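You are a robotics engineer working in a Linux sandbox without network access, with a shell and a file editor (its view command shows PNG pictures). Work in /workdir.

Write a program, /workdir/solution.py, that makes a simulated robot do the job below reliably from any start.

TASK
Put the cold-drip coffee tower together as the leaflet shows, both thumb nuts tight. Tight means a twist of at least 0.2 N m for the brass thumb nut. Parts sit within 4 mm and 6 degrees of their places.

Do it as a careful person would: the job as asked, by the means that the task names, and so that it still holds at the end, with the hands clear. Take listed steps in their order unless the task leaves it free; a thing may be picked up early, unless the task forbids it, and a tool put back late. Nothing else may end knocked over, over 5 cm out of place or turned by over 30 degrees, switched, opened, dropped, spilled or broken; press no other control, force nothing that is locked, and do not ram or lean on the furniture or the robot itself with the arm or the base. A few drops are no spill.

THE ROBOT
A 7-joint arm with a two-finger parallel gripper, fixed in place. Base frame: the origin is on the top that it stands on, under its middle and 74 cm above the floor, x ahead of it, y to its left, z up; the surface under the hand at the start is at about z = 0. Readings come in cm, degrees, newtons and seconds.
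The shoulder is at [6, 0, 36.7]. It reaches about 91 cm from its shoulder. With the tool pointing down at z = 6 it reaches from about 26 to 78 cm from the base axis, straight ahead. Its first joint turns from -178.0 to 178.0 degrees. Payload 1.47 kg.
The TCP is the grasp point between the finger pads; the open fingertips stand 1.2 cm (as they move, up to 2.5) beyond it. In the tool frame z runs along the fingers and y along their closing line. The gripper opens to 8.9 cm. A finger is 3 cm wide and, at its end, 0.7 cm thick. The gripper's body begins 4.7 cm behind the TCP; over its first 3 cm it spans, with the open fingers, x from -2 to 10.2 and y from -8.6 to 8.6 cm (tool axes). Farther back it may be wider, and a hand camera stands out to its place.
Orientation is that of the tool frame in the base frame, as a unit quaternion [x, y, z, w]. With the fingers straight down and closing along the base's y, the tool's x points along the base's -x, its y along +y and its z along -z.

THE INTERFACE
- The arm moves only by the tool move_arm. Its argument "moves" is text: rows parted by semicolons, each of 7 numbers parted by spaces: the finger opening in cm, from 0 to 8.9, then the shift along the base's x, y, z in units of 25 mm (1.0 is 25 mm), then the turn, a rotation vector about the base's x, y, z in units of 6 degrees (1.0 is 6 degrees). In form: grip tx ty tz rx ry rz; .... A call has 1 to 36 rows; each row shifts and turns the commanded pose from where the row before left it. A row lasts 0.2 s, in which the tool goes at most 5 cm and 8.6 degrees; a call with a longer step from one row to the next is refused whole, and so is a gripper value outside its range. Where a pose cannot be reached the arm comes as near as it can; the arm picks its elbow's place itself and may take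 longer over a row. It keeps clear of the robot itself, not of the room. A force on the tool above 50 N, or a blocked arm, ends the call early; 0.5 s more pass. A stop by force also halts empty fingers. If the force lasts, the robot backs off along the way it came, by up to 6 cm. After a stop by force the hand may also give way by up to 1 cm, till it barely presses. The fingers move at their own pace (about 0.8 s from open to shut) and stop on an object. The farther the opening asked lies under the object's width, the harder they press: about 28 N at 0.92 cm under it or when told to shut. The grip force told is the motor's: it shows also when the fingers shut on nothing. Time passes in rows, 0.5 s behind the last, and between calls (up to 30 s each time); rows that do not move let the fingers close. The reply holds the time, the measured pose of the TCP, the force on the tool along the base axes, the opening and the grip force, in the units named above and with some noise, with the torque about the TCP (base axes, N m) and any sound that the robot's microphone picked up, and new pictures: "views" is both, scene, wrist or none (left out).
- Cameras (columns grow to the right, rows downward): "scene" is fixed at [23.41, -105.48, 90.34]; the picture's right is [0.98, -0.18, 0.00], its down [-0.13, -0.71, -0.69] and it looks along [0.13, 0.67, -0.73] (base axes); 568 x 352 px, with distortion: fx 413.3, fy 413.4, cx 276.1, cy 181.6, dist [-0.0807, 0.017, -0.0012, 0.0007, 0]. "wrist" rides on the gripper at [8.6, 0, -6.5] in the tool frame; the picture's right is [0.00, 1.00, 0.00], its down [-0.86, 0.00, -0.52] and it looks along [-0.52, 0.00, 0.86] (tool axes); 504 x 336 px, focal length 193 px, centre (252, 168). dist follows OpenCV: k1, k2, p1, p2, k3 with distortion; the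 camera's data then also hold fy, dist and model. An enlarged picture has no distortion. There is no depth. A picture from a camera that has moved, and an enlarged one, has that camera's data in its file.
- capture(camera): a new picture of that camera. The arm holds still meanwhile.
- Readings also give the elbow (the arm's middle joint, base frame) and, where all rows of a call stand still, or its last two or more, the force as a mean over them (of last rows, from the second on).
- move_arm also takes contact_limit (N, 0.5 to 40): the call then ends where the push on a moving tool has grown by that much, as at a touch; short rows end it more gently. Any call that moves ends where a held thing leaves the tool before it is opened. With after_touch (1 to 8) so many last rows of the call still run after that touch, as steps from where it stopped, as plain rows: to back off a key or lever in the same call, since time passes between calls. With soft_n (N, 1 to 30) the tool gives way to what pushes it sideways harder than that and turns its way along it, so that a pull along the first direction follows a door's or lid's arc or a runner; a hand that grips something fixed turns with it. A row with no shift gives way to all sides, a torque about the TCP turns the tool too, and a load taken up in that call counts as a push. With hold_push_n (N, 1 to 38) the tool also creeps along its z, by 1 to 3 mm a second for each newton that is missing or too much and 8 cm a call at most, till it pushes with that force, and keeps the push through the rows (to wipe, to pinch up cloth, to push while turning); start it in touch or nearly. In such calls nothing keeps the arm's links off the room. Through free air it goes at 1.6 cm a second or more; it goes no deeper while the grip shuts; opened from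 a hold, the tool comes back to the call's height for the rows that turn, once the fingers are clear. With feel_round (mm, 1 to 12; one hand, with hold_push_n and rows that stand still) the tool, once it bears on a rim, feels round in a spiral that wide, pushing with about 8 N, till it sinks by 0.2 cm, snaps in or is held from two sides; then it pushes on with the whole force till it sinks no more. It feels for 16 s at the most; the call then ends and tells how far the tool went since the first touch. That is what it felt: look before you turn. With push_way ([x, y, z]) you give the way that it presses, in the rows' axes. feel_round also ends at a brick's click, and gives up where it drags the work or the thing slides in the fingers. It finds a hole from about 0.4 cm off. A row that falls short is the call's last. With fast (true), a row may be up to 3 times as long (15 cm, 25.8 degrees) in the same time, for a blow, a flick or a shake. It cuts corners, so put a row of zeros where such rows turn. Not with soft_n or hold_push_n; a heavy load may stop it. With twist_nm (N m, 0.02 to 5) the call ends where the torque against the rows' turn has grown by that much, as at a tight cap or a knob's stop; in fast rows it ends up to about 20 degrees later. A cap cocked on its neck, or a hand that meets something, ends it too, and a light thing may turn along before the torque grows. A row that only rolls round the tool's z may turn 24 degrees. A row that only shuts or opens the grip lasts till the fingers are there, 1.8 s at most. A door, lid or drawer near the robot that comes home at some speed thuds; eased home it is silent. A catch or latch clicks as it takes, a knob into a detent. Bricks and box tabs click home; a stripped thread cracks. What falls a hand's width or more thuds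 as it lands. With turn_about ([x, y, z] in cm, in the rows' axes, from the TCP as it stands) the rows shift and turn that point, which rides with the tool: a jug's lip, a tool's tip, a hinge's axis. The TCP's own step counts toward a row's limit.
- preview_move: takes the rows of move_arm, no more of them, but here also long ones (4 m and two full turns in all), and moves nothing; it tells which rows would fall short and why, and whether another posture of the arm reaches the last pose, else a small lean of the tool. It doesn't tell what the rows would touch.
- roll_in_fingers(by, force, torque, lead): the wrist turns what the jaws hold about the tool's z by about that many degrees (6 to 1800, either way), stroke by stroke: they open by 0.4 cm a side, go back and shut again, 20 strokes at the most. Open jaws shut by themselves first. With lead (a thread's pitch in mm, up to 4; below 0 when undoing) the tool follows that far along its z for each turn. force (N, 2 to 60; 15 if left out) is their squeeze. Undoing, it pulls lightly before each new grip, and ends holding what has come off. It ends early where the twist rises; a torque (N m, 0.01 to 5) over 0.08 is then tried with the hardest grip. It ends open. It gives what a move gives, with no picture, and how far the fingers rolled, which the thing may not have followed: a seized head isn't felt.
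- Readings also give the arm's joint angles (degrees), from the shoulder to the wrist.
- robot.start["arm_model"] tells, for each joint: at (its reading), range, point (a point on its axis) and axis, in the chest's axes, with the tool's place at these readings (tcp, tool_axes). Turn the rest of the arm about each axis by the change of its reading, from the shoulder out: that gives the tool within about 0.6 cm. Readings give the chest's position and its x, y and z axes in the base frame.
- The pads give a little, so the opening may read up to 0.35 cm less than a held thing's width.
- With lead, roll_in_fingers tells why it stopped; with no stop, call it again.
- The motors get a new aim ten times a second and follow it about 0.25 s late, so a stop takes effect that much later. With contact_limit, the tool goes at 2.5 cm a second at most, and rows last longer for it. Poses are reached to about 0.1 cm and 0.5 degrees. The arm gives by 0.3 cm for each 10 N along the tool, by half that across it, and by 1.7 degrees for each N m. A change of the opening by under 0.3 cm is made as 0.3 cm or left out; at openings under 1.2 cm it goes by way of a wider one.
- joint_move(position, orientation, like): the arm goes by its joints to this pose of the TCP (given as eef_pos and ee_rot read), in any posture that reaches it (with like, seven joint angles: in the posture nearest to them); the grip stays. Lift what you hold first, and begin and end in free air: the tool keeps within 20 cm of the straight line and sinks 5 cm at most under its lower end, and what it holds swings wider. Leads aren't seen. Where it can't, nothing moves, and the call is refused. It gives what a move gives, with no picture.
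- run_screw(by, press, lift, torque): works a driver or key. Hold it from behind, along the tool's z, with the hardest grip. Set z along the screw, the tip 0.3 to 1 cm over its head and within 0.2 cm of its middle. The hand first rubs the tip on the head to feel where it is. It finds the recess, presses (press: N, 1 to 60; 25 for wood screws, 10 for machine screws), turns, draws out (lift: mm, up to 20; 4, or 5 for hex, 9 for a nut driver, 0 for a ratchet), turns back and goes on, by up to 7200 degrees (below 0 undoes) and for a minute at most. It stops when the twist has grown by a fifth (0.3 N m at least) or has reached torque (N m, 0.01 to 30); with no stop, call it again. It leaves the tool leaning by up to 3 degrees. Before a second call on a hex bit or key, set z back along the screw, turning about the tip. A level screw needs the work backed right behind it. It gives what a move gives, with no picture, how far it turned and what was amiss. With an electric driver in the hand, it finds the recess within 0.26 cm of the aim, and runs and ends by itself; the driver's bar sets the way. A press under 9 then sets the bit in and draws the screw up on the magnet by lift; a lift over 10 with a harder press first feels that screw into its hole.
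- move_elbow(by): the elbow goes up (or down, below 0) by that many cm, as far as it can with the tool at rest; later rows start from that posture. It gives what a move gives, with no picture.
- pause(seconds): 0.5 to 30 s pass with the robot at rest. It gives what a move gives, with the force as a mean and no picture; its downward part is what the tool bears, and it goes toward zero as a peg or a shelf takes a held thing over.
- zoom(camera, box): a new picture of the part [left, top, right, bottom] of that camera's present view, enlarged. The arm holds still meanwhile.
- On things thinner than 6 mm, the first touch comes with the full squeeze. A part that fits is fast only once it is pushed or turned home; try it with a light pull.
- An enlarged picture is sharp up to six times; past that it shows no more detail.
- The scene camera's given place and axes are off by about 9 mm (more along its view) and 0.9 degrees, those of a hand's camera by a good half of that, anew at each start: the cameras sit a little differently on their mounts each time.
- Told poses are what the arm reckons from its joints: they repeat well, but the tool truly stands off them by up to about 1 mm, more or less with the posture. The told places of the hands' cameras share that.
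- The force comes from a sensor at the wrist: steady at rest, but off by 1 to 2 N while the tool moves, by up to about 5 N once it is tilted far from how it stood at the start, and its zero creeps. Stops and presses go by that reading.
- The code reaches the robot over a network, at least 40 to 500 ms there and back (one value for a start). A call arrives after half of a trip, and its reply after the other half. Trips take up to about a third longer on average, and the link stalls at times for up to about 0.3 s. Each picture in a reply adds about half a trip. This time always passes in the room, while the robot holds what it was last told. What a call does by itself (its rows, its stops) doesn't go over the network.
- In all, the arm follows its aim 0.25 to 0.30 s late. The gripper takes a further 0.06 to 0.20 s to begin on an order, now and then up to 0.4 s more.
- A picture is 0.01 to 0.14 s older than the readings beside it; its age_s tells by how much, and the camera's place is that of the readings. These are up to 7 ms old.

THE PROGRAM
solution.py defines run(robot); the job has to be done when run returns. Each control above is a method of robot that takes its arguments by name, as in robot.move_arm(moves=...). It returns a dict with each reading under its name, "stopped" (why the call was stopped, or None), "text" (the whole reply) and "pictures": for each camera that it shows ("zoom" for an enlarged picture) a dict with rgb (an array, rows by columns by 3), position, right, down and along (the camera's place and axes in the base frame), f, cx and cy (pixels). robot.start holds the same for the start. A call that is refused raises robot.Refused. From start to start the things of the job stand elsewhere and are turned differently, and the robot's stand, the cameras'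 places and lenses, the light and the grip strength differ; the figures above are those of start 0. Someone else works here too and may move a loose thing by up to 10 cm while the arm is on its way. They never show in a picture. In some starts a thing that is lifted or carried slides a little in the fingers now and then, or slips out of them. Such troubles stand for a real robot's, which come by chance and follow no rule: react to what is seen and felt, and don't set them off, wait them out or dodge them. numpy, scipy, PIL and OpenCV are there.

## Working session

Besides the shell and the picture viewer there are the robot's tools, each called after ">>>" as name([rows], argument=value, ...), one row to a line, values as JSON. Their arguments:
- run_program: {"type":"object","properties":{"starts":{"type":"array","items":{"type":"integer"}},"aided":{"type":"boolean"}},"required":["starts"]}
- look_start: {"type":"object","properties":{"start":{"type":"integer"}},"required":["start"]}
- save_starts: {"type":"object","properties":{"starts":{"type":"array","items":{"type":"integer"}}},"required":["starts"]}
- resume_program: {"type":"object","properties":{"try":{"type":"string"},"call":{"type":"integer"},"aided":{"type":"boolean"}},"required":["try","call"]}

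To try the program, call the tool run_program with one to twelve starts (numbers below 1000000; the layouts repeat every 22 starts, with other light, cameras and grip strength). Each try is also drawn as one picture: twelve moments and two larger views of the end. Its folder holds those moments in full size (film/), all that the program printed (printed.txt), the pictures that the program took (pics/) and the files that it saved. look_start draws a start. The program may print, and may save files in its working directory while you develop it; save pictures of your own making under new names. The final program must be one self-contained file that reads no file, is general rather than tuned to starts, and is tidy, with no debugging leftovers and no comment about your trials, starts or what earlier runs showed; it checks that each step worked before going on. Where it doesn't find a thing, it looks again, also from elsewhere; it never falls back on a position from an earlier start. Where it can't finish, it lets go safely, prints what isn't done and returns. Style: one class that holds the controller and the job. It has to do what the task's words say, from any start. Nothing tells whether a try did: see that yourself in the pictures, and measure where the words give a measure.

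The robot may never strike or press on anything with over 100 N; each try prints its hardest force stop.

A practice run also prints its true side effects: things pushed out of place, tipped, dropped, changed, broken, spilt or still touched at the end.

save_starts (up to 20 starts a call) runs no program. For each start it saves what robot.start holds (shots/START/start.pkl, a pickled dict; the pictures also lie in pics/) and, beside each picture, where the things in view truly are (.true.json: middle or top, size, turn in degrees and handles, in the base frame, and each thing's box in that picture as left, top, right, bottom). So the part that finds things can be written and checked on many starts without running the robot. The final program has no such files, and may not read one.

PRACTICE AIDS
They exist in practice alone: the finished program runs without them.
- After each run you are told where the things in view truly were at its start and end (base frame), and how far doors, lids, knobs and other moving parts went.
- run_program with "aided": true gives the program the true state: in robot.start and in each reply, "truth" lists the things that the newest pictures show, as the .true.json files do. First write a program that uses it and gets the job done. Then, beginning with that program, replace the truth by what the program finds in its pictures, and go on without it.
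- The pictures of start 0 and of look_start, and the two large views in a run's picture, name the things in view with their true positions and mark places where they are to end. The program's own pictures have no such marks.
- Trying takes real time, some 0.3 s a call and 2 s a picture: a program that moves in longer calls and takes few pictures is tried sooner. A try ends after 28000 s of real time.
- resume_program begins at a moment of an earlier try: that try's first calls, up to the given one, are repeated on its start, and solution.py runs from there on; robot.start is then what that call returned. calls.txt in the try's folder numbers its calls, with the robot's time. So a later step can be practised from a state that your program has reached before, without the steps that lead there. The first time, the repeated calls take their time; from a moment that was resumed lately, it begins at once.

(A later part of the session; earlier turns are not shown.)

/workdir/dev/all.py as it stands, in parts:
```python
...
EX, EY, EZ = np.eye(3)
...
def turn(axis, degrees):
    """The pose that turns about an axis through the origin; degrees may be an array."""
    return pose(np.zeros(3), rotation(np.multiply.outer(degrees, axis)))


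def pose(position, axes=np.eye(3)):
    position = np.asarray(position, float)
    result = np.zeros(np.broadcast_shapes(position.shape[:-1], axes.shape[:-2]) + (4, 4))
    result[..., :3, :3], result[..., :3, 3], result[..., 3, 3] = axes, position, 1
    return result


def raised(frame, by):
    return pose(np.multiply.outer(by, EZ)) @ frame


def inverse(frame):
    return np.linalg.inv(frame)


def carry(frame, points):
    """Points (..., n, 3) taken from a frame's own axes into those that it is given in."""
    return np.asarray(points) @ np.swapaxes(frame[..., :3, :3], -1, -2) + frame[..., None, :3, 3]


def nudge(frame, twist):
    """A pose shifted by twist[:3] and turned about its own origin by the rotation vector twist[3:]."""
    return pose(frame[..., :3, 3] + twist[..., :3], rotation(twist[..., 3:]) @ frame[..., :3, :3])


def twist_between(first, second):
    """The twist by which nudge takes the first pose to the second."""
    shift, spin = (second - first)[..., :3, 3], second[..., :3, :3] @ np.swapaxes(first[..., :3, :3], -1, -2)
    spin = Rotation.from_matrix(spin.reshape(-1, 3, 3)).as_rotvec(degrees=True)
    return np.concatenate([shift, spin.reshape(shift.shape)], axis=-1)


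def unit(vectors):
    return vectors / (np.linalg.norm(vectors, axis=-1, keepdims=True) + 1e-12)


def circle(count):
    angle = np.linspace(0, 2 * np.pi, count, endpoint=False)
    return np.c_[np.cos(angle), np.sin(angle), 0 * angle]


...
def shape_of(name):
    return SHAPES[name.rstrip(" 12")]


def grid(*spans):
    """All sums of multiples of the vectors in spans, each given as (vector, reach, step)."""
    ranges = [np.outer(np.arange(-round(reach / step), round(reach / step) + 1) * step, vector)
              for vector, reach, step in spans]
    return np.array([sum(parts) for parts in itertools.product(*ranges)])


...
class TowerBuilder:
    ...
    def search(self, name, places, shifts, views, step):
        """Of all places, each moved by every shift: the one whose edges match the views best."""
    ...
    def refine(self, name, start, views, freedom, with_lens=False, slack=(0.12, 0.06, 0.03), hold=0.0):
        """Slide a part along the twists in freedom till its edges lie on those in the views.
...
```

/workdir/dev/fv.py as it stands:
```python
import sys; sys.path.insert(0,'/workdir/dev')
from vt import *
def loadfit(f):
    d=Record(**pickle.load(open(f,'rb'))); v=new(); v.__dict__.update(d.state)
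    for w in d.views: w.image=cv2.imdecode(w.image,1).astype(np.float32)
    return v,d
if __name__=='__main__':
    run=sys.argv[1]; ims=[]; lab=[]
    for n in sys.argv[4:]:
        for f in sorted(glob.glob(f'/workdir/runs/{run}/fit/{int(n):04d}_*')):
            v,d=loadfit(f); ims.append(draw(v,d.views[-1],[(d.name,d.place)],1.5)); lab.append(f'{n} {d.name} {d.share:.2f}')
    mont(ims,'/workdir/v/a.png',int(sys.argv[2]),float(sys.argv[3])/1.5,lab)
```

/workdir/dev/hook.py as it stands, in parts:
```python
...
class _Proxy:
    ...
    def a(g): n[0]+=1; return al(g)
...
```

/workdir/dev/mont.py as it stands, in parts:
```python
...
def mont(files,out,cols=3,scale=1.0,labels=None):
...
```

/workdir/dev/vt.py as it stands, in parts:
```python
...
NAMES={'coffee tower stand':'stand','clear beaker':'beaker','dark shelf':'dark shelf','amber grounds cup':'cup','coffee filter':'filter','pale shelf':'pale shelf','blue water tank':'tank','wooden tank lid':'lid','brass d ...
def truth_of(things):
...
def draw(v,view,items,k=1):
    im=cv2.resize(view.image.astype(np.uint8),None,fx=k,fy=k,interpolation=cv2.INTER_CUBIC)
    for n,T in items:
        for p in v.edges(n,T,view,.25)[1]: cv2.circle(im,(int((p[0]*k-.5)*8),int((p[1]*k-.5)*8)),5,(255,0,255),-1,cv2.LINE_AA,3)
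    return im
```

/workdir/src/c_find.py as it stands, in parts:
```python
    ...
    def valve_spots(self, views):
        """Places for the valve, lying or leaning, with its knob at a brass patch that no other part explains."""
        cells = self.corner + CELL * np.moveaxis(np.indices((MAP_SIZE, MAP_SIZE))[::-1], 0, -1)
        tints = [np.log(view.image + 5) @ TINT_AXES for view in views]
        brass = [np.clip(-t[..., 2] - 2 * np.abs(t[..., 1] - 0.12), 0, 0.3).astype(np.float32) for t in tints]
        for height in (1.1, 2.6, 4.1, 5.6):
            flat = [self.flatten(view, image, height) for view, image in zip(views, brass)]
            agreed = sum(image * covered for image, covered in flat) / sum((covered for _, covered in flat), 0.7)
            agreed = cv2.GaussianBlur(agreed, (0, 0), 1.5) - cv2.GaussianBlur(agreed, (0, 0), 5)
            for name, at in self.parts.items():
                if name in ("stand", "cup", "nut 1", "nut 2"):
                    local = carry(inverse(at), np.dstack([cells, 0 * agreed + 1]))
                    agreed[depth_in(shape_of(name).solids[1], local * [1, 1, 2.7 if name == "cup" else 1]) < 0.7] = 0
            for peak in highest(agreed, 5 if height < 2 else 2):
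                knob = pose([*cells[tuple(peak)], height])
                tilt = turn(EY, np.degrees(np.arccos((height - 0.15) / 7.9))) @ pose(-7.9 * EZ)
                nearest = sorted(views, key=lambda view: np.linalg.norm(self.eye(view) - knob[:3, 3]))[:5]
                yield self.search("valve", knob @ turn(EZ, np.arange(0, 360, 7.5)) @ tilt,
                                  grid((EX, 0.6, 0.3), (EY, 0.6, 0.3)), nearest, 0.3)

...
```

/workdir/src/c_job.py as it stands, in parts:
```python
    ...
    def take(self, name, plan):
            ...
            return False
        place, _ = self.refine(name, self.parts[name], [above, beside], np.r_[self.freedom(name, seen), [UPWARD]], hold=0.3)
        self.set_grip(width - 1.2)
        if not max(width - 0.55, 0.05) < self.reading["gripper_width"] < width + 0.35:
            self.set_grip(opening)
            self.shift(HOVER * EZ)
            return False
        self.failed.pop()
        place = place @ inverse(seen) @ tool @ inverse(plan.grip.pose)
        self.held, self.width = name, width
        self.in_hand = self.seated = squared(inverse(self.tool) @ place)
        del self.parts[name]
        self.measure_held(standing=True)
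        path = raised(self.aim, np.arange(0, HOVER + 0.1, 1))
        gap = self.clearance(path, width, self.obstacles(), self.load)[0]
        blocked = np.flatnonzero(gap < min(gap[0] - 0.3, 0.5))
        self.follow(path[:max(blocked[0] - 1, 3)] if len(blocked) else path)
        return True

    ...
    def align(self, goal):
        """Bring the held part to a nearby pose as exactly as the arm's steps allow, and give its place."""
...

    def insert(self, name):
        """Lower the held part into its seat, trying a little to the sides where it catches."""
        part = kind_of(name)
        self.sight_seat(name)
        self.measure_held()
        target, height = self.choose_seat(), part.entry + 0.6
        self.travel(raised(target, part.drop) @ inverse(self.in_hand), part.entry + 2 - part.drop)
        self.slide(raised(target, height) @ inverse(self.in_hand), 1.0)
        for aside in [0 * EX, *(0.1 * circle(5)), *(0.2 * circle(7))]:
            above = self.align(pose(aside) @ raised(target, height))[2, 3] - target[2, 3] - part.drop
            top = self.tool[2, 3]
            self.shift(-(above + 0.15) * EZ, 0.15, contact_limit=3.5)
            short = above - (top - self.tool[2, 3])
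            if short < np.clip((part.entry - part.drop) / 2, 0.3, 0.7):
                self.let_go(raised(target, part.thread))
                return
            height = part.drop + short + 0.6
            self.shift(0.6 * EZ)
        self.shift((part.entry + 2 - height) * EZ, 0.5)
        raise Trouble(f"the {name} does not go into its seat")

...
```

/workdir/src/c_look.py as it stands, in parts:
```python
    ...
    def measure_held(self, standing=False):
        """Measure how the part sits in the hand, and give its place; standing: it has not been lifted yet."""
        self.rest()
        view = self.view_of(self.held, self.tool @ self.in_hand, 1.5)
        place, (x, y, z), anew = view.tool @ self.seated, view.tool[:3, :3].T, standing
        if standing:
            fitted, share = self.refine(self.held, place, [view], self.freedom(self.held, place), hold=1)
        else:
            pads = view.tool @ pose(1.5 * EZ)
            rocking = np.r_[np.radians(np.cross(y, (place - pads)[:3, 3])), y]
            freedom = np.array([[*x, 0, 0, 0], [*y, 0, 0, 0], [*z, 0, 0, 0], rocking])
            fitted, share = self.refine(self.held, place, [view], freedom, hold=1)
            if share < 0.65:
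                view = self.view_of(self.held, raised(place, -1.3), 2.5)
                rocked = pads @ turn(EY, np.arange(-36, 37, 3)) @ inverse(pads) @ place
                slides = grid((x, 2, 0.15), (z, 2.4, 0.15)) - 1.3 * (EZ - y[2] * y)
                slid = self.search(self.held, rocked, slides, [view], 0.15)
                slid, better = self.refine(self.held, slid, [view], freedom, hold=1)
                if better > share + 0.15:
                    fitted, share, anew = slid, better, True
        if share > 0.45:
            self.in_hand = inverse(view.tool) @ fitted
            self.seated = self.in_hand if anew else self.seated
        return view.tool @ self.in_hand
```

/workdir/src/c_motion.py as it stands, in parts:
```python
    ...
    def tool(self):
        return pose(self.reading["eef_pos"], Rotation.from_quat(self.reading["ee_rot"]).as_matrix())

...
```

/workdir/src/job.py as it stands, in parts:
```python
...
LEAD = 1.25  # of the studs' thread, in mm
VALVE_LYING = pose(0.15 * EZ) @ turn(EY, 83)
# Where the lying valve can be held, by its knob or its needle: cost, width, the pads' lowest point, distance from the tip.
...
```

```bash
cd /workdir && python3 - <<'EOF'
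def sub(path, old, new):
    s=open(path).read(); assert s.count(old)==1,(path,old,s.count(old)); open(path,'w').write(s.replace(old,new))
sub('src/c_job.py','''        place = place @ inverse(seen) @ tool @ inverse(plan.grip.pose)
        self.held, self.width = name, width
        self.in_hand = self.seated = squared(inverse(self.tool) @ place)
''','''        planned = inverse(plan.grip.pose)
        off = twist_between(planned, inverse(self.tool) @ place @ inverse(seen) @ tool @ planned)
        self.held, self.width = name, width
        self.in_hand = self.seated = nudge(planned, off * [1, 0, 1, 0, 1, 0])  # the pads centre it and square it up
''')
EOF
cat > dev/t_held.py <<'EOF'
import sys; sys.path.insert(0,'/workdir/dev')
from fv import *
def snap(T):
    z=unit(T[:3,2]*[1,0,1]); y=unit(T[:3,1]-z*(z@T[:3,1])); k=carry(T,[[0,0,7.9]])[0]*[1,0,1]
    return pose(k-7.9*z,np.c_[np.cross(y,z),y,z])
def seq(run,a,b,every=1):
    st=None; out=[]; k=0; last=0
    for f in sorted(glob.glob(f'/workdir/runs/{run}/fit/*valve*')):
        n=int(f.split('/')[-1][:4])
        if not a<=n<=b: continue
        v,d=loadfit(f); w=d.views[0]
        if v.held!=d.name: st=None; continue
        first=st is None; k+=1
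        if not first and k%every: continue
        v.in_hand,v.seated=(snap(v.in_hand),)*2 if first else st
        v.rest=lambda:0; v.view_of=lambda *a:w; r0=v.refine; log=[]
        v.refine=lambda *a,**k:(r:=r0(*a,**k),log.append(round(r[1],2)))[0]
        P=v.measure_held(first); st=v.in_hand,v.seated
        T=truth_of(d.truth).get('valve')
        if T is None: continue
        e=lambda P:np.linalg.norm((carry(P,[[0,0,4.35]])-carry(T,[[0,0,4.35]])))
        ti=lambda P:np.degrees(np.arccos(P[2,2])-np.arccos(T[2,2]))
        out.append(f'{n}:q{log[0]:.2f} {e(P):.2f}/{ti(P):.0f} (was {e(d.place):.2f}/{ti(d.place):.0f})')
    print(run,' '.join(out))
seq('024_start0',60,660,4); seq('024_start3',700,970,7)
for r in ('024_start6','024_start7','024_start9','024_start12','024_start17','022_start1','022_start2'): seq(r,0,999)
EOF
python3 dev/t_held.py
```

```text
024_start0 68:q0.84 0.18/0 (was 0.17/0) 535:q0.65 0.17/-0 (was 0.17/-0) 569:q0.58 0.48/-2 (was 0.41/-3) 579:q0.53 0.40/-2 (was 0.58/-3) 592:q0.57 0.52/-2 (was 0.78/-5) 600:q0.56 0.41/-2 (was 0.90/-8) 609:q0.56 0.47/-2 (was 1.02/-7) 618:q0.56 0.46/-1 (was 1.00/-10) 627:q0.55 0.44/-1 (was 0.99/-10) 635:q0.57 0.41/-2 (was 0.95/-11) 643:q0.61 0.39/-2 (was 0.95/-10) 652:q0.54 0.33/0 (was 1.02/-12) 660:q0.68 0.35/0 (was 1.02/-12)
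024_start3 720:q0.78 0.42/0 (was 0.42/0) 745:q0.79 0.29/-0 (was 0.84/-2) 767:q0.87 0.42/-1 (was 1.34/-9) 790:q0.86 0.26/0 (was 1.30/-10) 814:q0.87 0.28/-0 (was 1.22/-12) 836:q0.84 0.32/-0 (was 0.87/-8) 858:q0.79 0.26/-0 (was 0.88/-8) 880:q0.86 0.25/0 (was 1.18/-11) 903:q0.87 0.32/0 (was 1.41/-13) 927:q0.85 0.26/0 (was 0.72/-7) 949:q0.83 0.25/0 (was 0.25/0)
024_start6 469:q0.79 0.04/0 (was 0.04/0) 478:q0.67 0.16/-1 (was 0.16/-1) 484:q0.78 0.14/-1 (was 0.15/-1) 487:q0.78 0.15/-1 (was 0.16/-1) 490:q0.78 0.18/-1 (was 0.19/-1)
024_start7 478:q0.84 0.14/-0 (was 0.14/-0) 487:q0.83 0.06/0 (was 0.06/0) 492:q0.84 0.17/0 (was 0.17/0) 495:q0.83 0.14/0 (was 0.14/0) 498:q0.84 0.19/0 (was 0.19/0)
024_start9 507:q0.84 0.08/-0 (was 0.08/-0) 536:q0.74 0.12/-0 (was 0.13/-0) 539:q0.72 0.07/-3 (was 0.09/-3) 542:q0.76 0.05/-3 (was 0.07/-3) 559:q0.86 0.08/-0 (was 0.08/-0) 580:q0.78 0.07/-1 (was 0.07/-1) 586:q0.81 0.08/-1 (was 0.09/-1) 589:q0.81 0.08/-1 (was 0.08/-0) 592:q0.81 0.08/-1 (was 0.08/-2)
024_start12 553:q0.72 0.09/-1 (was 0.07/-1) 562:q0.88 0.05/-1 (was 0.07/-1) 569:q0.85 0.06/0 (was 0.11/-1)
024_start17 523:q0.91 0.15/0 (was 0.15/0) 532:q0.77 0.08/0 (was 0.08/0) 544:q0.78 0.06/-1 (was 0.06/-0) 546:q0.81 0.06/-1 (was 0.06/-0) 548:q0.81 0.06/-1 (was 0.07/-1) 550:q0.81 0.06/-1 (was 0.08/-1) 552:q0.82 0.05/-1 (was 0.09/-1) 554:q0.82 0.05/-1 (was 0.10/-1)
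022_start1 473:q0.87 0.17/0 (was 0.17/0) 482:q0.87 0.17/0 (was 0.17/0) 493:q0.83 0.08/nan (was 0.09/nan)
022_start2 650:q0.79 0.15/1 (was 0.15/1) 660:q0.88 0.12/1 (was 0.12/1) 666:q0.87 0.08/-0 (was 0.08/-0) 669:q0.87 0.09/-1 (was 0.09/-1) 672:q0.86 0.12/-1 (was 0.11/-0) 675:q0.86 0.08/-0 (was 0.08/-1)/workdir/dev/t_held.py:22: RuntimeWarning: invalid value encountered in arccos
  ti=lambda P:np.degrees(np.arccos(P[2,2])-np.arccos(T[2,2]))
```

```bash
cd /workdir && rm -f v/a.png && cat > /tmp/t.py <<'EOF'
import sys; sys.path.insert(0,'/workdir/dev')
from fv import *
ims=[];lab=[]
for run,n in (('024_start0',535),('024_start0',562),('024_start0',576),('024_start3',720),('024_start3',745),('024_start6',487)):
    v,d=loadfit(glob.glob(f'/workdir/runs/{run}/fit/{n:04d}_valve*')[0]); w=d.views[-1]
    T=truth_of(d.truth)['valve']
    ims.append(draw(v,w,[('valve',d.place)],1.5)); lab.append(f'{run} {n} {d.share:.2f}')
    print(run,n,'tip err in tool',(carry(inverse(w.tool)@d.place,[[0,0,0],[0,0,7.9]])-carry(inverse(w.tool)@T,[[0,0,0],[0,0,7.9]])).round(2).tolist(),'truth',carry(inverse(w.tool)@T,[[0,0,0],[0,0,7.9]]).round(2).tolist())
mont(ims,'/workdir/v/a.png',3,.75,lab)
EOF
python3 /tmp/t.py
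```

```text
024_start0 535 tip err in tool [[0.14, -0.17, -0.08], [0.16, 0.15, -0.09]] truth [[3.49, 0.05, 8.48], [-0.89, -0.07, 1.91]]
024_start0 562 tip err in tool [[-1.3, -0.07, 3.25], [-0.61, -0.03, 2.79]] truth [[3.73, -0.01, 8.79], [-0.98, 0.14, 2.45]]
024_start0 576 tip err in tool [[-0.31, -0.01, 0.36], [0.22, 0.11, -0.02]] truth [[3.82, -0.04, 8.68], [-1.14, 0.05, 2.52]]
024_start3 720 tip err in tool [[6.04, 1.0, 0.73], [-4.25, -1.09, -0.84]] truth [[-2.64, -1.0, 8.3], [3.19, 1.02, 3.36]]
024_start3 745 tip err in tool [[1.03, 0.05, -0.69], [0.44, -0.17, -0.25]] truth [[3.17, 0.01, 9.2], [-1.31, 0.16, 2.69]]
024_start6 487 tip err in tool [[0.09, 0.1, 0.06], [0.14, 0.11, -0.03]] truth [[7.02, -0.12, 5.6], [-0.08, -0.06, 2.15]]
```

View /workdir/v/a.png

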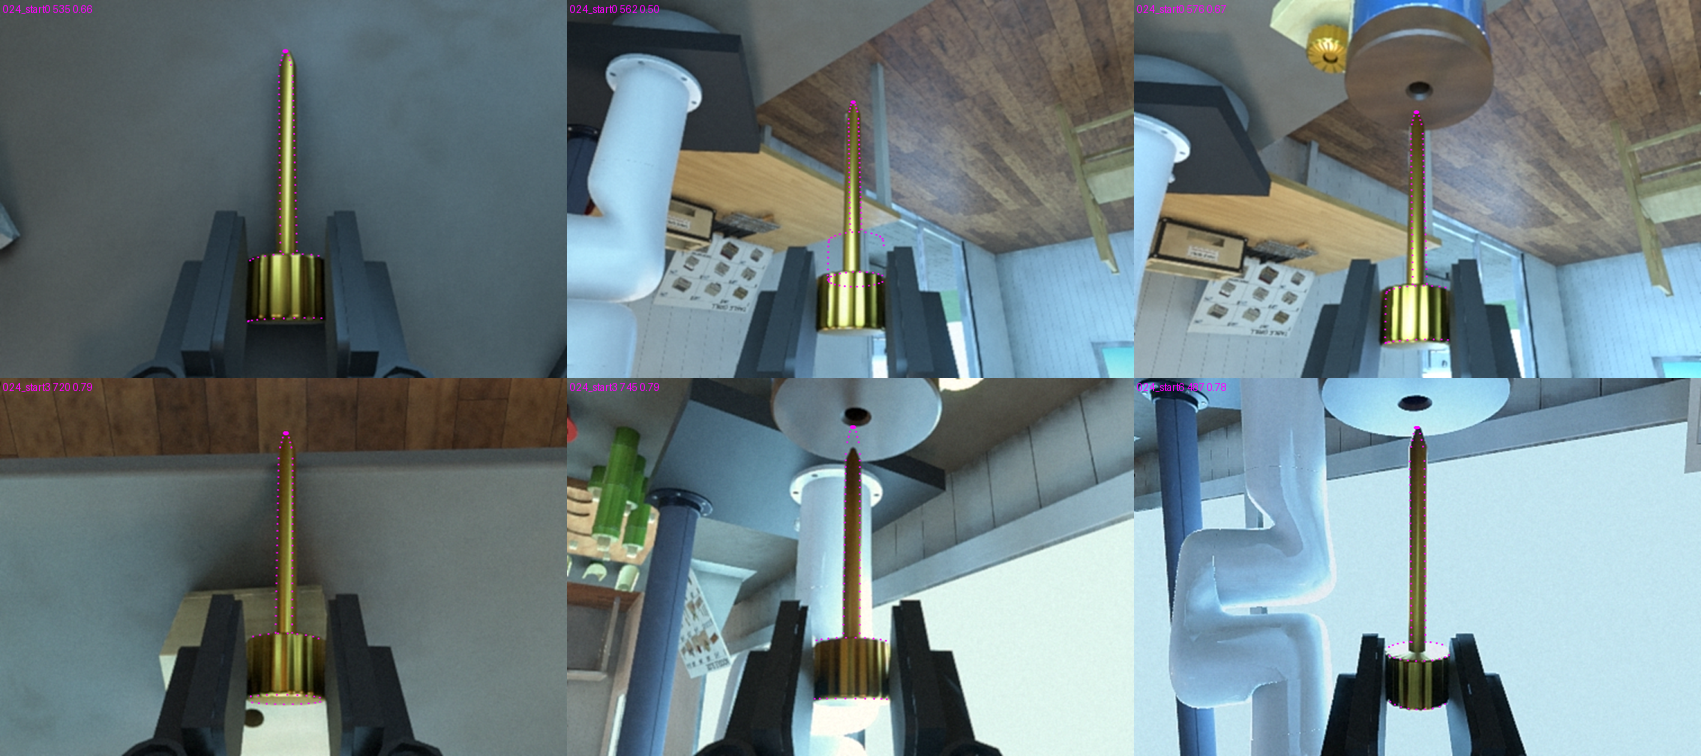

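```bash
cd /workdir && python3 - <<'EOF'
def sub(path, old, new):
    s=open(path).read(); assert s.count(old)==1,(path,old,s.count(old)); open(path,'w').write(s.replace(old,new))
sub('src/c_look.py','''            fitted, share = self.refine(self.held, place, [view], freedom, hold=1)
            if share < 0.65:
''','''            fitted, share = self.refine(self.held, place, [view], freedom, hold=1)
            slid = self.search(self.held, [place], grid((place[:3, 2], 1.0, 0.1)), [view], 0.1)
            slid, better = self.refine(self.held, slid, [view], freedom, hold=1)
            if better > share + 0.04:
                fitted, share, anew = slid, better, True
            if share < 0.65:
''')
EOF
sed -i 's/q{log\[0\]:.2f}/q{log[:3]}/' dev/t_held.py; python3 dev/t_held.py 2>/dev/null | sed 's/(was [^)]*)//g; s/0\././g; s/, / /g'
```

```text
024_start0 68:q[.84] .18/0  535:q[.65] .17/-0  569:q[.58 .67] .41/-2  579:q[.66 .66] .21/-1  592:q[.64 .64 .64] .28/-1  600:q[.66 .66] .25/-1  609:q[.67 .67] .25/-0  618:q[.65 .65 .67] .30/-0  627:q[.64 .64 .66] .28/-0  635:q[.67 .67] .20/-1  643:q[.69 .69] .18/-1  652:q[.68 .68] .27/-1  660:q[.63 .63 .66] .31/-2 
024_start3 720:q[.78] .42/0  745:q[.79 .79] .29/-0  767:q[.87 .87] .42/-1  790:q[.86 .86] .26/0  814:q[.87 .87] .28/-0  836:q[.84 .84] .32/-0  858:q[.79 .79] .26/-0  880:q[.86 .86] .25/0  903:q[.87 .87] .32/0  927:q[.85 .85] .26/0  949:q[.83] .25/0 
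024_start6 469:q[.79] .04/0  478:q[.67 .67] .16/-1  484:q[.78 .78] .14/-1  487:q[.78 .78] .15/-1  490:q[.78 .78] .18/-1 
024_start7 478:q[.84] .14/-0  487:q[.83 .83] .06/0  492:q[.84 .84] .17/0  495:q[.83 .83] .14/0  498:q[.84 .84] .19/0 
024_start9 507:q[.84] .08/-0  536:q[.74] .12/-0  539:q[.72 .72] .07/-3  542:q[.76 .76] .05/-3  559:q[.86] .08/-0  580:q[.78 .78] .07/-1  586:q[.81 .82] .08/-1  589:q[.81 .81] .08/-1  592:q[.81 .81] .08/-1 
024_start12 553:q[.72] .09/-1  562:q[.88 .88] .05/-1  569:q[.85 .85] .06/0 
024_start17 523:q[.91] .15/0  532:q[.77 .77] .08/0  544:q[.78 .78] .06/-1  546:q[.81 .81] .06/-1  548:q[.81 .81] .06/-1  550:q[.81 .81] .06/-1  552:q[.82 .82] .05/-1  554:q[.82 .82] .05/-1 
022_start1 473:q[.87] .17/0  482:q[.87 .87] .17/0  493:q[.83 .83] .08/nan 
022_start2 650:q[.79] .15/1  660:q[.88 .88] .12/1  666:q[.87 .87] .08/-0  669:q[.87 .86] .09/-1  672:q[.86 .86] .12/-1  675:q[.86 .86] .08/-0 
```

```bash
cd /workdir && cat > dev/t_held2.py <<'EOF'
import sys; sys.path.insert(0,'/workdir/dev')
from fv import *
def err(n,T,truth):
    c=carry(T,[[0,0,{'valve':4.35,'lid':1.0}.get(n,shape_of(n).height/2)]])[0]; ts=[t for t in truth or [] if NAMES.get(t['name'])==n.rstrip(' 12')]
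    return min((np.linalg.norm(c-t['centre']) for t in ts),default=np.nan)
tot=0
for run in sys.argv[1:]:
    for f in sorted(glob.glob(f'/workdir/runs/{run}/fit/*')):
        if 'valve' in f or 'stand' in f: continue
        v,d=loadfit(f); w=d.views[0]
        if v.held!=d.name or len(d.freedom)!=4: continue
        tot+=1; place=w.tool@v.in_hand
        a,q=v.refine(d.name,place,[w],d.freedom,hold=1)
        s=v.search(d.name,[place],grid((place[:3,2],1.0,.1)),[w],.1); b,p=v.refine(d.name,s,[w],d.freedom,hold=1)
        if p>q+.04: print(run,f.split('/')[-1],'q %.2f -> %.2f err %.2f -> %.2f'%(q,p,err(d.name,a,d.truth),err(d.name,b,d.truth)))
print(tot)
EOF
python3 dev/t_held2.py 024_start{0,3,6,7} > /tmp/a & python3 dev/t_held2.py 024_start{9,12,17} 022_start{1,2}; wait; cat /tmp/a
```

```text
022_start2 0182_cup.pkl q 0.46 -> 0.85 err 0.87 -> 0.03
022_start2 0239_filter.pkl q 0.73 -> 0.85 err 0.56 -> 0.04
022_start2 0245_filter.pkl q 0.77 -> 0.82 err 0.46 -> 0.28
022_start2 0394_tank.pkl q 0.28 -> 0.33 err 2.85 -> 3.77
022_start2 0409_tank.pkl q 0.28 -> 0.33 err 2.72 -> 3.89
022_start2 0415_tank.pkl q 0.30 -> 0.34 err 2.77 -> 3.87
022_start2 0429_tank.pkl q 0.30 -> 0.34 err 2.70 -> 3.53
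022_start2 0455_tank.pkl q 0.32 -> 0.37 err 2.75 -> 1.93
022_start2 0458_tank.pkl q 0.31 -> 0.41 err 2.73 -> 3.99
022_start2 0462_tank.pkl q 0.32 -> 0.39 err 2.80 -> 3.98
022_start2 0465_tank.pkl q 0.30 -> 0.41 err 2.71 -> 1.75
022_start2 0468_tank.pkl q 0.30 -> 0.41 err 2.84 -> 1.86
022_start2 0471_tank.pkl q 0.29 -> 0.39 err 2.79 -> 1.81
022_start2 0475_tank.pkl q 0.29 -> 0.38 err 2.77 -> 1.87
022_start2 0482_tank.pkl q 0.29 -> 0.36 err 2.74 -> 1.78
022_start2 0495_tank.pkl q 0.31 -> 0.35 err 2.79 -> 1.96
022_start2 0501_tank.pkl q 0.30 -> 0.36 err 2.76 -> 1.87
022_start2 0514_tank.pkl q 0.31 -> 0.35 err 2.78 -> 1.89
022_start2 0517_tank.pkl q 0.31 -> 0.36 err 2.71 -> 1.77
022_start2 0527_tank.pkl q 0.31 -> 0.37 err 2.71 -> 1.79
022_start2 0530_tank.pkl q 0.31 -> 0.35 err 2.75 -> 1.94
022_start2 0543_tank.pkl q 0.32 -> 0.39 err 2.74 -> 1.66
022_start2 0548_tank.pkl q 0.30 -> 0.37 err 2.82 -> 1.70
022_start2 0553_tank.pkl q 0.28 -> 0.34 err 2.57 -> 2.57
231
024_start7 0134_darkshelf.pkl q 0.77 -> 0.86 err 0.04 -> 0.07
024_start7 0313_nut1.pkl q 0.57 -> 0.92 err 0.73 -> 0.12
024_start7 0314_nut1.pkl q 0.54 -> 0.90 err 0.72 -> 0.12
114
```

```bash
cd /workdir && python3 - <<'EOF'
def sub(path, old, new):
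    s=open(path).read(); assert s.count(old)==1,(path,old,s.count(old)); open(path,'w').write(s.replace(old,new))
sub('src/c_job.py','''    def insert(self, name):
        """Lower the held part into its seat, trying a little to the sides where it catches."""''','''    def trials(self, name, target):
        """Poses round a seat at which to try the held part. The camera can't tell well how the valve has rocked."""
        if name != "valve":
            return pose([0 * EX, *(0.1 * circle(5)), *(0.2 * circle(7))]) @ target
        knob, closing = target @ pose(KNOB * EZ), inverse(self.in_hand)[:3, 1]
        return knob @ turn(closing, np.array([0, 3, -3, 6, -6, 9.5, -9.5])) @ inverse(knob) @ target

    def insert(self, name):
        """Lower the held part into its seat, trying a little to the sides where it catches."""''')
sub('src/c_job.py','''        for aside in [0 * EX, *(0.1 * circle(5)), *(0.2 * circle(7))]:
            above = self.align(pose(aside) @ raised(target, height))[2, 3] - target[2, 3] - part.drop
''','''        for trial in self.trials(name, target):
            above = self.align(raised(trial, height))[2, 3] - target[2, 3] - part.drop
''')
sub('src/c_job.py','''np.clip((part.entry - part.drop) / 2, 0.3, 0.7):''','''np.clip((part.entry - part.drop) / 2, 0.3, 0.7 + 0.8 * part.drop):''')
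sub('src/job.py','''VALVE_LYING =''','''KNOB = 7.9  # from the valve's tip to the middle of its knob
VALVE_LYING =''')
sub('src/c_find.py','''np.arccos((height - 0.15) / 7.9))) @ pose(-7.9 * EZ)''','''np.arccos((height - 0.15) / KNOB))) @ pose(-KNOB * EZ)''')
EOF
python3 dev/build.py && python3 dev/undefined.py
```

```text
undefined set()
unused top {'run'}
unused methods set()
unknown self. set()
```

>>> run_program(starts=[13,0,17,4,5,8,10,11,15,16,18,19], aided=true)

```text
start 13: the program ran to its end; ended at 48 s after 38 calls; force stops 0; side effects: none; picture: runs/026_start13/film.png
truly, at the start (base frame, cm): coffee tower stand middle [41.2, -12.0, 12.1], turned 130.0 degrees; clear beaker middle [54.3, -32.7, 3.4], turned 43.0 degrees; dark shelf middle [59.2, -25.3, 0.7], turned 140.0 degrees; amber grounds cup middle [58.9, 5.1, 3.7], turned -21.0 degrees; coffee filter middle [71.0, -21.0, 3.0], turned -3.0 degrees; pale shelf middle [25.4, 12.4, 0.7], turned 140.0 degrees; blue water tank middle [36.0, 14.8, 4.6], turned -11.0 degrees; wooden tank lid middle [28.6, 31.4, 1.0], turned -24.0 degrees; brass drip valve middle [42.0, 25.2, 0.8], turned -131.0 degrees; brass thumb nut middle [28.4, -3.3, 0.8], turned 6.0 degrees; brass thumb nut middle [43.0, 11.6, 0.8], turned 28.0 degrees; wooden valve holder middle [39.9, 22.9, 2.0], turned 139.0 degrees
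truly, at the end (base frame, cm): coffee tower stand middle [41.2, -12.0, 12.1], turned 130.0 degrees; clear beaker middle [54.3, -32.7, 3.4], turned 43.0 degrees; dark shelf middle [59.2, -25.3, 0.7], turned 140.0 degrees; amber grounds cup middle [58.9, 5.1, 3.7], turned -21.0 degrees; coffee filter middle [71.0, -21.0, 3.0], turned -3.0 degrees; pale shelf middle [25.4, 12.4, 0.7], turned 140.0 degrees; blue water tank middle [36.0, 14.8, 4.6], turned -11.0 degrees; wooden tank lid middle [28.6, 31.4, 1.0], turned -24.0 degrees; brass drip valve middle [42.0, 25.2, 0.8], turned -131.0 degrees; brass thumb nut middle [28.4, -3.3, 0.8], turned 6.0 degrees; brass thumb nut middle [43.0, 11.6, 0.8], turned 28.0 degrees

start 0: the program ran to its end; ended at 47 s after 37 calls; force stops 0; side effects: none; picture: runs/026_start0/film.png
truly, at the start (base frame, cm): coffee tower stand middle [44.1, -34.7, 12.1], turned -40.0 degrees; clear beaker middle [20.6, -28.3, 3.4], turned -139.0 degrees; dark shelf middle [24.4, -8.8, 0.7], turned 6.0 degrees; amber grounds cup middle [26.2, -40.3, 3.7], turned 59.0 degrees; coffee filter middle [34.4, -43.2, 3.0], turned 123.0 degrees; pale shelf middle [64.7, -45.8, 0.7], turned -26.0 degrees; blue water tank middle [37.3, -53.7, 4.6], turned 146.0 degrees; wooden tank lid middle [54.1, -51.5, 1.0], turned -138.0 degrees; brass drip valve middle [58.2, -63.3, 0.7], turned 170.0 degrees; brass thumb nut middle [29.5, -47.0, 0.8], turned 146.0 degrees; brass thumb nut middle [57.7, -31.0, 0.8], turned 131.0 degrees; wooden valve holder middle [48.4, -61.9, 2.0], turned -40.0 degrees
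truly, at the end (base frame, cm): coffee tower stand middle [44.1, -34.7, 12.1], turned -40.0 degrees; clear beaker middle [20.6, -28.3, 3.4], turned -139.0 degrees; dark shelf middle [24.4, -8.8, 0.7], turned 6.0 degrees; amber grounds cup middle [26.2, -40.3, 3.7], turned 59.0 degrees; coffee filter middle [34.4, -43.2, 3.0], turned 123.0 degrees; pale shelf middle [64.7, -45.8, 0.7], turned -26.0 degrees; blue water tank middle [37.3, -53.7, 4.6], turned 146.0 degrees; wooden tank lid middle [54.1, -51.5, 1.0], turned -138.0 degrees; brass drip valve middle [58.2, -63.3, 0.7], turned 170.0 degrees; brass thumb nut middle [29.5, -47.0, 0.8], turned 146.0 degrees; brass thumb nut middle [57.7, -31.0, 0.8], turned 131.0 degrees; wooden valve holder middle [48.4, -61.9, 2.0], turned -40.0 degrees

start 17: the program ran to its end; ended at 53 s after 38 calls; force stops 0; side effects: none; picture: runs/026_start17/film.png
truly, at the start (base frame, cm): coffee tower stand middle [45.7, -14.9, 12.1], turned 107.0 degrees; clear beaker middle [74.3, -35.4, 3.4], turned -110.0 degrees; dark shelf middle [64.6, -31.9, 0.7], turned -133.0 degrees; amber grounds cup middle [58.9, -6.2, 3.7], turned 83.0 degrees; coffee filter middle [29.5, -26.9, 3.0], turned 82.0 degrees; pale shelf middle [20.5, -12.0, 0.7], turned 142.0 degrees; blue water tank middle [36.1, 5.2, 4.6], turned -45.0 degrees; wooden tank lid middle [23.0, 7.8, 1.0], turned 91.0 degrees; brass drip valve middle [18.4, 23.2, 0.7], turned -109.0 degrees; brass thumb nut middle [29.4, -2.2, 0.8], turned 175.0 degrees; brass thumb nut middle [50.4, 1.5, 0.8], turned 148.0 degrees; wooden valve holder middle [32.9, 15.9, 2.0], turned 140.0 degrees
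truly, at the end (base frame, cm): coffee tower stand middle [45.7, -14.9, 12.1], turned 107.0 degrees; clear beaker middle [74.3, -35.4, 3.4], turned -110.0 degrees; dark shelf middle [64.6, -31.9, 0.7], turned -133.0 degrees; amber grounds cup middle [58.9, -6.2, 3.7], turned 83.0 degrees; coffee filter middle [29.5, -26.9, 3.0], turned 82.0 degrees; pale shelf middle [20.5, -12.0, 0.7], turned 142.0 degrees; blue water tank middle [36.1, 5.2, 4.6], turned -45.0 degrees; wooden tank lid middle [23.0, 7.8, 1.0], turned 91.0 degrees; brass drip valve middle [18.4, 23.2, 0.7], turned -109.0 degrees; brass thumb nut middle [29.4, -2.2, 0.8], turned 175.0 degrees; brass thumb nut middle [50.4, 1.5, 0.8], turned 148.0 degrees; wooden valve holder middle [32.9, 15.9, 2.0], turned 140.0 degrees

start 4: the program ran to its end; ended at 41 s after 37 calls; force stops 0; side effects: none; picture: runs/026_start4/film.png
truly, at the start (base frame, cm): coffee tower stand middle [45.9, -15.2, 12.1], turned -125.0 degrees; clear beaker middle [74.8, -28.7, 3.4], turned 51.0 degrees; dark shelf middle [59.9, -42.6, 0.7], turned 60.0 degrees; amber grounds cup middle [66.1, -17.5, 3.7], turned 72.0 degrees; coffee filter middle [51.7, -37.5, 3.0], turned 78.0 degrees; pale shelf middle [25.6, -15.3, 0.7], turned -120.0 degrees; blue water tank middle [39.4, -2.1, 4.6], turned -41.0 degrees; wooden tank lid middle [25.4, 3.4, 1.0], turned 147.0 degrees; brass drip valve middle [41.9, 9.7, 0.7], turned -19.0 degrees; brass thumb nut middle [39.3, -35.4, 0.8], turned 91.0 degrees; brass thumb nut middle [50.3, 3.0, 0.8], turned -108.0 degrees; leaflet middle [38.5, -57.3, 13.3], turned 128.0 degrees
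truly, at the end (base frame, cm): coffee tower stand middle [45.9, -15.2, 12.1], turned -125.0 degrees; clear beaker middle [74.8, -28.7, 3.4], turned 51.0 degrees; dark shelf middle [59.9, -42.6, 0.7], turned 60.0 degrees; amber grounds cup middle [66.1, -17.5, 3.7], turned 72.0 degrees; coffee filter middle [51.7, -37.5, 3.0], turned 78.0 degrees; pale shelf middle [25.6, -15.3, 0.7], turned -120.0 degrees; blue water tank middle [39.4, -2.1, 4.6], turned -41.0 degrees; wooden tank lid middle [25.4, 3.4, 1.0], turned 147.0 degrees; brass drip valve middle [41.9, 9.7, 0.7], turned -19.0 degrees; brass thumb nut middle [39.3, -35.4, 0.8], turned 91.0 degrees; brass thumb nut middle [50.3, 3.0, 0.8], turned -108.0 degrees; wooden valve holder middle [36.4, 12.4, 2.0], turned 140.0 degrees

start 5: the program ran to its end; ended at 51 s after 38 calls; force stops 0; side effects: none; picture: runs/026_start5/film.png
truly, at the start (base frame, cm): coffee tower stand middle [44.4, -18.5, 12.1], turned -40.0 degrees; clear beaker middle [60.3, -13.2, 3.4], turned 36.0 degrees; dark shelf middle [67.7, -41.4, 0.7], turned 110.0 degrees; amber grounds cup middle [76.6, -21.6, 3.7], turned 116.0 degrees; coffee filter middle [54.6, 0.6, 3.0], turned -117.0 degrees; pale shelf middle [21.9, 2.0, 0.7], turned 118.0 degrees; blue water tank middle [48.4, 4.3, 4.6], turned 45.0 degrees; wooden tank lid middle [26.1, 18.9, 1.0], turned -145.0 degrees; brass drip valve middle [45.7, -3.2, 0.8], turned 88.0 degrees; brass thumb nut middle [52.1, -10.9, 0.8], turned 164.0 degrees; brass thumb nut middle [67.0, -8.8, 0.8], turned -111.0 degrees; wooden valve holder middle [37.6, 4.1, 2.0], turned 131.0 degrees
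truly, at the end (base frame, cm): coffee tower stand middle [44.4, -18.5, 12.1], turned -40.0 degrees; clear beaker middle [60.3, -13.2, 3.4], turned 36.0 degrees; dark shelf middle [67.7, -41.4, 0.7], turned 110.0 degrees; amber grounds cup middle [76.6, -21.6, 3.7], turned 116.0 degrees; coffee filter middle [54.6, 0.6, 3.0], turned -117.0 degrees; pale shelf middle [21.9, 2.0, 0.7], turned 118.0 degrees; blue water tank middle [48.4, 4.3, 4.6], turned 45.0 degrees; wooden tank lid middle [26.1, 18.9, 1.0], turned -145.0 degrees; brass drip valve middle [45.7, -3.2, 0.8], turned 88.0 degrees; brass thumb nut middle [52.1, -10.9, 0.8], turned 164.0 degrees; brass thumb nut middle [67.0, -8.8, 0.8], turned -111.0 degrees; wooden valve holder middle [37.6, 4.1, 2.0], turned 131.0 degrees

start 8: the program ran to its end; ended at 50 s after 38 calls; force stops 0; side effects: none; picture: runs/026_start8/film.png
truly, at the start (base frame, cm): coffee tower stand middle [41.7, 23.5, 12.1], turned 89.0 degrees; clear beaker middle [55.2, 14.4, 3.4], turned -53.0 degrees; dark shelf middle [71.8, 18.2, 0.7], turned -15.0 degrees; amber grounds cup middle [81.5, 29.1, 3.7], turned 118.0 degrees; coffee filter middle [70.6, 28.5, 3.0], turned -118.0 degrees; pale shelf middle [22.2, 15.0, 0.7], turned 165.0 degrees; blue water tank middle [55.8, 27.3, 4.6], turned -80.0 degrees; wooden tank lid middle [26.2, 29.7, 1.0], turned -114.0 degrees; brass drip valve middle [14.0, 30.3, 0.7], turned -44.0 degrees; brass thumb nut middle [51.7, 38.8, 0.8], turned -84.0 degrees; brass thumb nut middle [39.3, 41.7, 0.8], turned 87.0 degrees; leaflet middle [77.1, -5.4, 13.3], turned -177.0 degrees
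truly, at the end (base frame, cm): coffee tower stand middle [41.7, 23.5, 12.1], turned 89.0 degrees; clear beaker middle [55.2, 14.4, 3.4], turned -53.0 degrees; dark shelf middle [71.8, 18.2, 0.7], turned -15.0 degrees; amber grounds cup middle [81.5, 29.1, 3.7], turned 118.0 degrees; coffee filter middle [70.6, 28.5, 3.0], turned -118.0 degrees; pale shelf middle [22.2, 15.0, 0.7], turned 165.0 degrees; blue water tank middle [55.8, 27.3, 4.6], turned -80.0 degrees; wooden tank lid middle [26.2, 29.7, 1.0], turned -114.0 degrees; brass drip valve middle [14.0, 30.3, 0.7], turned -44.0 degrees; brass thumb nut middle [51.7, 38.8, 0.8], turned -84.0 degrees; brass thumb nut middle [39.3, 41.7, 0.8], turned 87.0 degrees; wooden valve holder middle [22.0, 39.5, 2.0], turned -175.0 degrees

start 10: the program ran to its end; ended at 64 s after 37 calls; force stops 0; side effects: none; picture: runs/026_start10/film.png
truly, at the start (base frame, cm): coffee tower stand middle [45.8, 17.1, 12.1], turned 16.0 degrees; clear beaker middle [53.6, 35.2, 3.4], turned 10.0 degrees; dark shelf middle [73.8, 23.0, 0.7], turned -21.0 degrees; amber grounds cup middle [71.2, 33.5, 3.7], turned 13.0 degrees; coffee filter middle [65.8, 7.0, 3.0], turned 17.0 degrees; pale shelf middle [20.8, 14.4, 0.7], turned -180.0 degrees; blue water tank middle [42.3, 33.1, 4.6], turned -85.0 degrees; wooden tank lid middle [8.9, 34.9, 1.0], turned 16.0 degrees; brass drip valve middle [38.4, 41.6, 0.7], turned 52.0 degrees; brass thumb nut middle [67.9, 41.9, 0.8], turned -17.0 degrees; brass thumb nut middle [29.9, 35.1, 0.8], turned 44.0 degrees; leaflet middle [78.5, -9.1, 13.3], turned -175.0 degrees
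truly, at the end (base frame, cm): coffee tower stand middle [45.8, 17.1, 12.1], turned 16.0 degrees; clear beaker middle [53.6, 35.2, 3.4], turned 10.0 degrees; dark shelf middle [73.8, 23.0, 0.7], turned -21.0 degrees; amber grounds cup middle [71.2, 33.5, 3.7], turned 13.0 degrees; coffee filter middle [65.8, 7.0, 3.0], turned 17.0 degrees; pale shelf middle [20.8, 14.4, 0.7], turned -180.0 degrees; blue water tank middle [42.3, 33.1, 4.6], turned -85.0 degrees; wooden tank lid middle [8.9, 34.9, 1.0], turned 16.0 degrees; brass drip valve middle [38.4, 41.6, 0.7], turned 52.0 degrees; brass thumb nut middle [67.9, 41.9, 0.8], turned -17.0 degrees; brass thumb nut middle [29.9, 35.1, 0.8], turned 44.0 degrees; wooden valve holder middle [22.0, 39.5, 2.0], turned -175.0 degrees

start 11: the program ran to its end; ended at 49 s after 37 calls; force stops 0; side effects: none; picture: runs/026_start11/film.png
truly, at the start (base frame, cm): coffee tower stand middle [46.9, 13.2, 12.1], turned -103.0 degrees; clear beaker middle [51.1, 32.0, 3.4], turned 126.0 degrees; dark shelf middle [76.1, 22.4, 0.7], turned 169.0 degrees; amber grounds cup middle [73.8, 35.2, 3.7], turned -39.0 degrees; coffee filter middle [54.3, 42.8, 3.0], turned -157.0 degrees; pale shelf middle [24.3, 17.0, 0.7], turned -179.0 degrees; blue water tank middle [34.1, 33.7, 4.6], turned -169.0 degrees; wooden tank lid middle [10.0, 27.7, 1.0], turned 86.0 degrees; brass drip valve middle [31.6, 43.0, 0.7], turned 65.0 degrees; brass thumb nut middle [47.7, 41.0, 0.8], turned 92.0 degrees; brass thumb nut middle [41.6, 31.0, 0.8], turned 23.0 degrees; wooden valve holder middle [22.0, 39.5, 2.0], turned -175.0 degrees
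truly, at the end (base frame, cm): coffee tower stand middle [46.9, 13.2, 12.1], turned -103.0 degrees; clear beaker middle [51.1, 32.0, 3.4], turned 126.0 degrees; dark shelf middle [76.1, 22.4, 0.7], turned 169.0 degrees; amber grounds cup middle [73.8, 35.2, 3.7], turned -39.0 degrees; coffee filter middle [54.3, 42.8, 3.0], turned -157.0 degrees; pale shelf middle [24.3, 17.0, 0.7], turned -179.0 degrees; blue water tank middle [34.1, 33.7, 4.6], turned -169.0 degrees; wooden tank lid middle [10.0, 27.7, 1.0], turned 86.0 degrees; brass drip valve middle [31.6, 43.0, 0.7], turned 65.0 degrees; brass thumb nut middle [47.7, 41.0, 0.8], turned 92.0 degrees; brass thumb nut middle [41.6, 31.0, 0.8], turned 23.0 degrees

start 15: the program ran to its end; ended at 50 s after 37 calls; force stops 0; side effects: none; picture: runs/026_start15/film.png
truly, at the start (base frame, cm): coffee tower stand middle [45.9, 4.3, 12.1], turned -159.0 degrees; clear beaker middle [68.9, 18.4, 3.4], turned 30.0 degrees; dark shelf middle [79.8, 8.8, 0.7], turned -108.0 degrees; amber grounds cup middle [48.6, 20.5, 3.7], turned 19.0 degrees; coffee filter middle [59.8, 18.7, 3.0], turned 22.0 degrees; pale shelf middle [23.0, -1.5, 0.7], turned 159.0 degrees; blue water tank middle [28.0, 15.3, 4.6], turned -129.0 degrees; wooden tank lid middle [17.9, 12.5, 1.0], turned 81.0 degrees; brass drip valve middle [41.4, 20.6, 0.7], turned 161.0 degrees; brass thumb nut middle [25.1, 25.3, 0.8], turned 15.0 degrees; brass thumb nut middle [66.6, 9.4, 0.8], turned 166.0 degrees; leaflet middle [73.0, -23.8, 13.3], turned 173.0 degrees
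truly, at the end (base frame, cm): coffee tower stand middle [45.9, 4.3, 12.1], turned -159.0 degrees; clear beaker middle [68.9, 18.4, 3.4], turned 30.0 degrees; dark shelf middle [79.8, 8.8, 0.7], turned -108.0 degrees; amber grounds cup middle [48.6, 20.5, 3.7], turned 19.0 degrees; coffee filter middle [59.8, 18.7, 3.0], turned 22.0 degrees; pale shelf middle [23.0, -1.5, 0.7], turned 159.0 degrees; blue water tank middle [28.0, 15.3, 4.6], turned -129.0 degrees; wooden tank lid middle [17.9, 12.5, 1.0], turned 81.0 degrees; brass drip valve middle [41.4, 20.6, 0.7], turned 161.0 degrees; brass thumb nut middle [25.1, 25.3, 0.8], turned 15.0 degrees; brass thumb nut middle [66.6, 9.4, 0.8], turned 166.0 degrees; leaflet middle [73.0, -23.8, 13.3], turned 173.0 degrees

start 16: the program ran to its end; ended at 49 s after 37 calls; force stops 0; side effects: none; picture: runs/026_start16/film.png
truly, at the start (base frame, cm): coffee tower stand middle [53.6, 25.5, 12.1], turned -85.0 degrees; clear beaker middle [82.0, 36.6, 3.4], turned 175.0 degrees; dark shelf middle [72.6, 24.5, 0.7], turned -160.0 degrees; amber grounds cup middle [50.8, 41.5, 3.7], turned -9.0 degrees; coffee filter middle [54.1, 7.8, 3.0], turned 10.0 degrees; pale shelf middle [31.4, 9.6, 0.7], turned -163.0 degrees; blue water tank middle [12.1, 27.6, 4.6], turned -174.0 degrees; wooden tank lid middle [24.4, 25.2, 1.0], turned 9.0 degrees; brass drip valve middle [35.2, 22.2, 0.7], turned 53.0 degrees; brass thumb nut middle [41.9, 41.0, 0.8], turned 9.0 degrees; brass thumb nut middle [62.5, 41.4, 0.8], turned 31.0 degrees
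truly, at the end (base frame, cm): coffee tower stand middle [53.6, 25.5, 12.1], turned -85.0 degrees; clear beaker middle [82.0, 36.6, 3.4], turned 175.0 degrees; dark shelf middle [72.6, 24.5, 0.7], turned -160.0 degrees; amber grounds cup middle [50.8, 41.5, 3.7], turned -9.0 degrees; coffee filter middle [54.1, 7.8, 3.0], turned 10.0 degrees; pale shelf middle [31.4, 9.6, 0.7], turned -163.0 degrees; blue water tank middle [12.1, 27.6, 4.6], turned -174.0 degrees; wooden tank lid middle [24.4, 25.2, 1.0], turned 9.0 degrees; brass drip valve middle [35.2, 22.2, 0.7], turned 53.0 degrees; brass thumb nut middle [41.9, 41.0, 0.8], turned 9.0 degrees; brass thumb nut middle [62.5, 41.4, 0.8], turned 31.0 degrees; leaflet middle [80.4, -2.0, 13.3], turned 178.0 degrees

start 18: the program ran to its end; ended at 50 s after 37 calls; force stops 0; side effects: none; picture: runs/026_start18/film.png
truly, at the start (base frame, cm): coffee tower stand middle [39.6, -6.3, 12.1], turned 66.0 degrees; clear beaker middle [71.6, -14.2, 3.4], turned 87.0 degrees; dark shelf middle [52.4, -24.5, 0.7], turned -60.0 degrees; amber grounds cup middle [59.6, -13.5, 3.7], turned 131.0 degrees; coffee filter middle [58.8, 1.0, 3.0], turned 67.0 degrees; pale shelf middle [20.5, 16.2, 0.7], turned 115.0 degrees; blue water tank middle [35.1, 9.8, 4.6], turned -132.0 degrees; wooden tank lid middle [25.2, 29.5, 1.0], turned -152.0 degrees; brass drip valve middle [41.1, 19.1, 0.7], turned 154.0 degrees; brass thumb nut middle [62.0, -34.8, 0.8], turned 82.0 degrees; brass thumb nut middle [43.4, 11.1, 0.8], turned -58.0 degrees; wooden valve holder middle [32.9, 23.0, 2.0], turned 140.0 degrees
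truly, at the end (base frame, cm): coffee tower stand middle [39.6, -6.3, 12.1], turned 66.0 degrees; clear beaker middle [71.6, -14.2, 3.4], turned 87.0 degrees; dark shelf middle [52.4, -24.5, 0.7], turned -60.0 degrees; amber grounds cup middle [59.6, -13.5, 3.7], turned 131.0 degrees; coffee filter middle [58.8, 1.0, 3.0], turned 67.0 degrees; pale shelf middle [20.5, 16.2, 0.7], turned 115.0 degrees; blue water tank middle [35.1, 9.8, 4.6], turned -132.0 degrees; wooden tank lid middle [25.2, 29.5, 1.0], turned -152.0 degrees; brass drip valve middle [41.1, 19.1, 0.7], turned 154.0 degrees; brass thumb nut middle [62.0, -34.8, 0.8], turned 82.0 degrees; brass thumb nut middle [43.4, 11.1, 0.8], turned -58.0 degrees; wooden valve holder middle [32.9, 23.0, 2.0], turned 140.0 degrees

start 19: the program ran to its end; ended at 51 s after 37 calls; force stops 0; side effects: none; picture: runs/026_start19/film.png
truly, at the start (base frame, cm): coffee tower stand middle [40.8, 25.3, 12.1], turned -77.0 degrees; clear beaker middle [62.5, 31.1, 3.4], turned 87.0 degrees; dark shelf middle [69.4, 9.1, 0.7], turned -7.0 degrees; amber grounds cup middle [60.3, 20.2, 3.7], turned 147.0 degrees; coffee filter middle [77.5, 36.9, 3.0], turned -87.0 degrees; pale shelf middle [23.0, 8.7, 0.7], turned -179.0 degrees; blue water tank middle [47.6, 3.8, 4.6], turned -86.0 degrees; wooden tank lid middle [24.1, 21.7, 1.0], turned -122.0 degrees; brass drip valve middle [25.4, 36.2, 0.7], turned -4.0 degrees; brass thumb nut middle [74.0, 18.8, 0.8], turned 175.0 degrees; brass thumb nut middle [54.1, 5.8, 0.8], turned 75.0 degrees; wooden valve holder middle [17.0, 34.5, 2.0], turned -175.0 degrees
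truly, at the end (base frame, cm): coffee tower stand middle [40.8, 25.3, 12.1], turned -77.0 degrees; clear beaker middle [62.5, 31.1, 3.4], turned 87.0 degrees; dark shelf middle [69.4, 9.1, 0.7], turned -7.0 degrees; amber grounds cup middle [60.3, 20.2, 3.7], turned 147.0 degrees; coffee filter middle [77.5, 36.9, 3.0], turned -87.0 degrees; pale shelf middle [23.0, 8.7, 0.7], turned -179.0 degrees; blue water tank middle [47.6, 3.8, 4.6], turned -86.0 degrees; wooden tank lid middle [24.1, 21.7, 1.0], turned -122.0 degrees; brass drip valve middle [25.4, 36.2, 0.7], turned -4.0 degrees; brass thumb nut middle [74.0, 18.8, 0.8], turned 175.0 degrees; brass thumb nut middle [54.1, 5.8, 0.8], turned 75.0 degrees; wooden valve holder middle [17.0, 34.5, 2.0], turned -175.0 degrees
```

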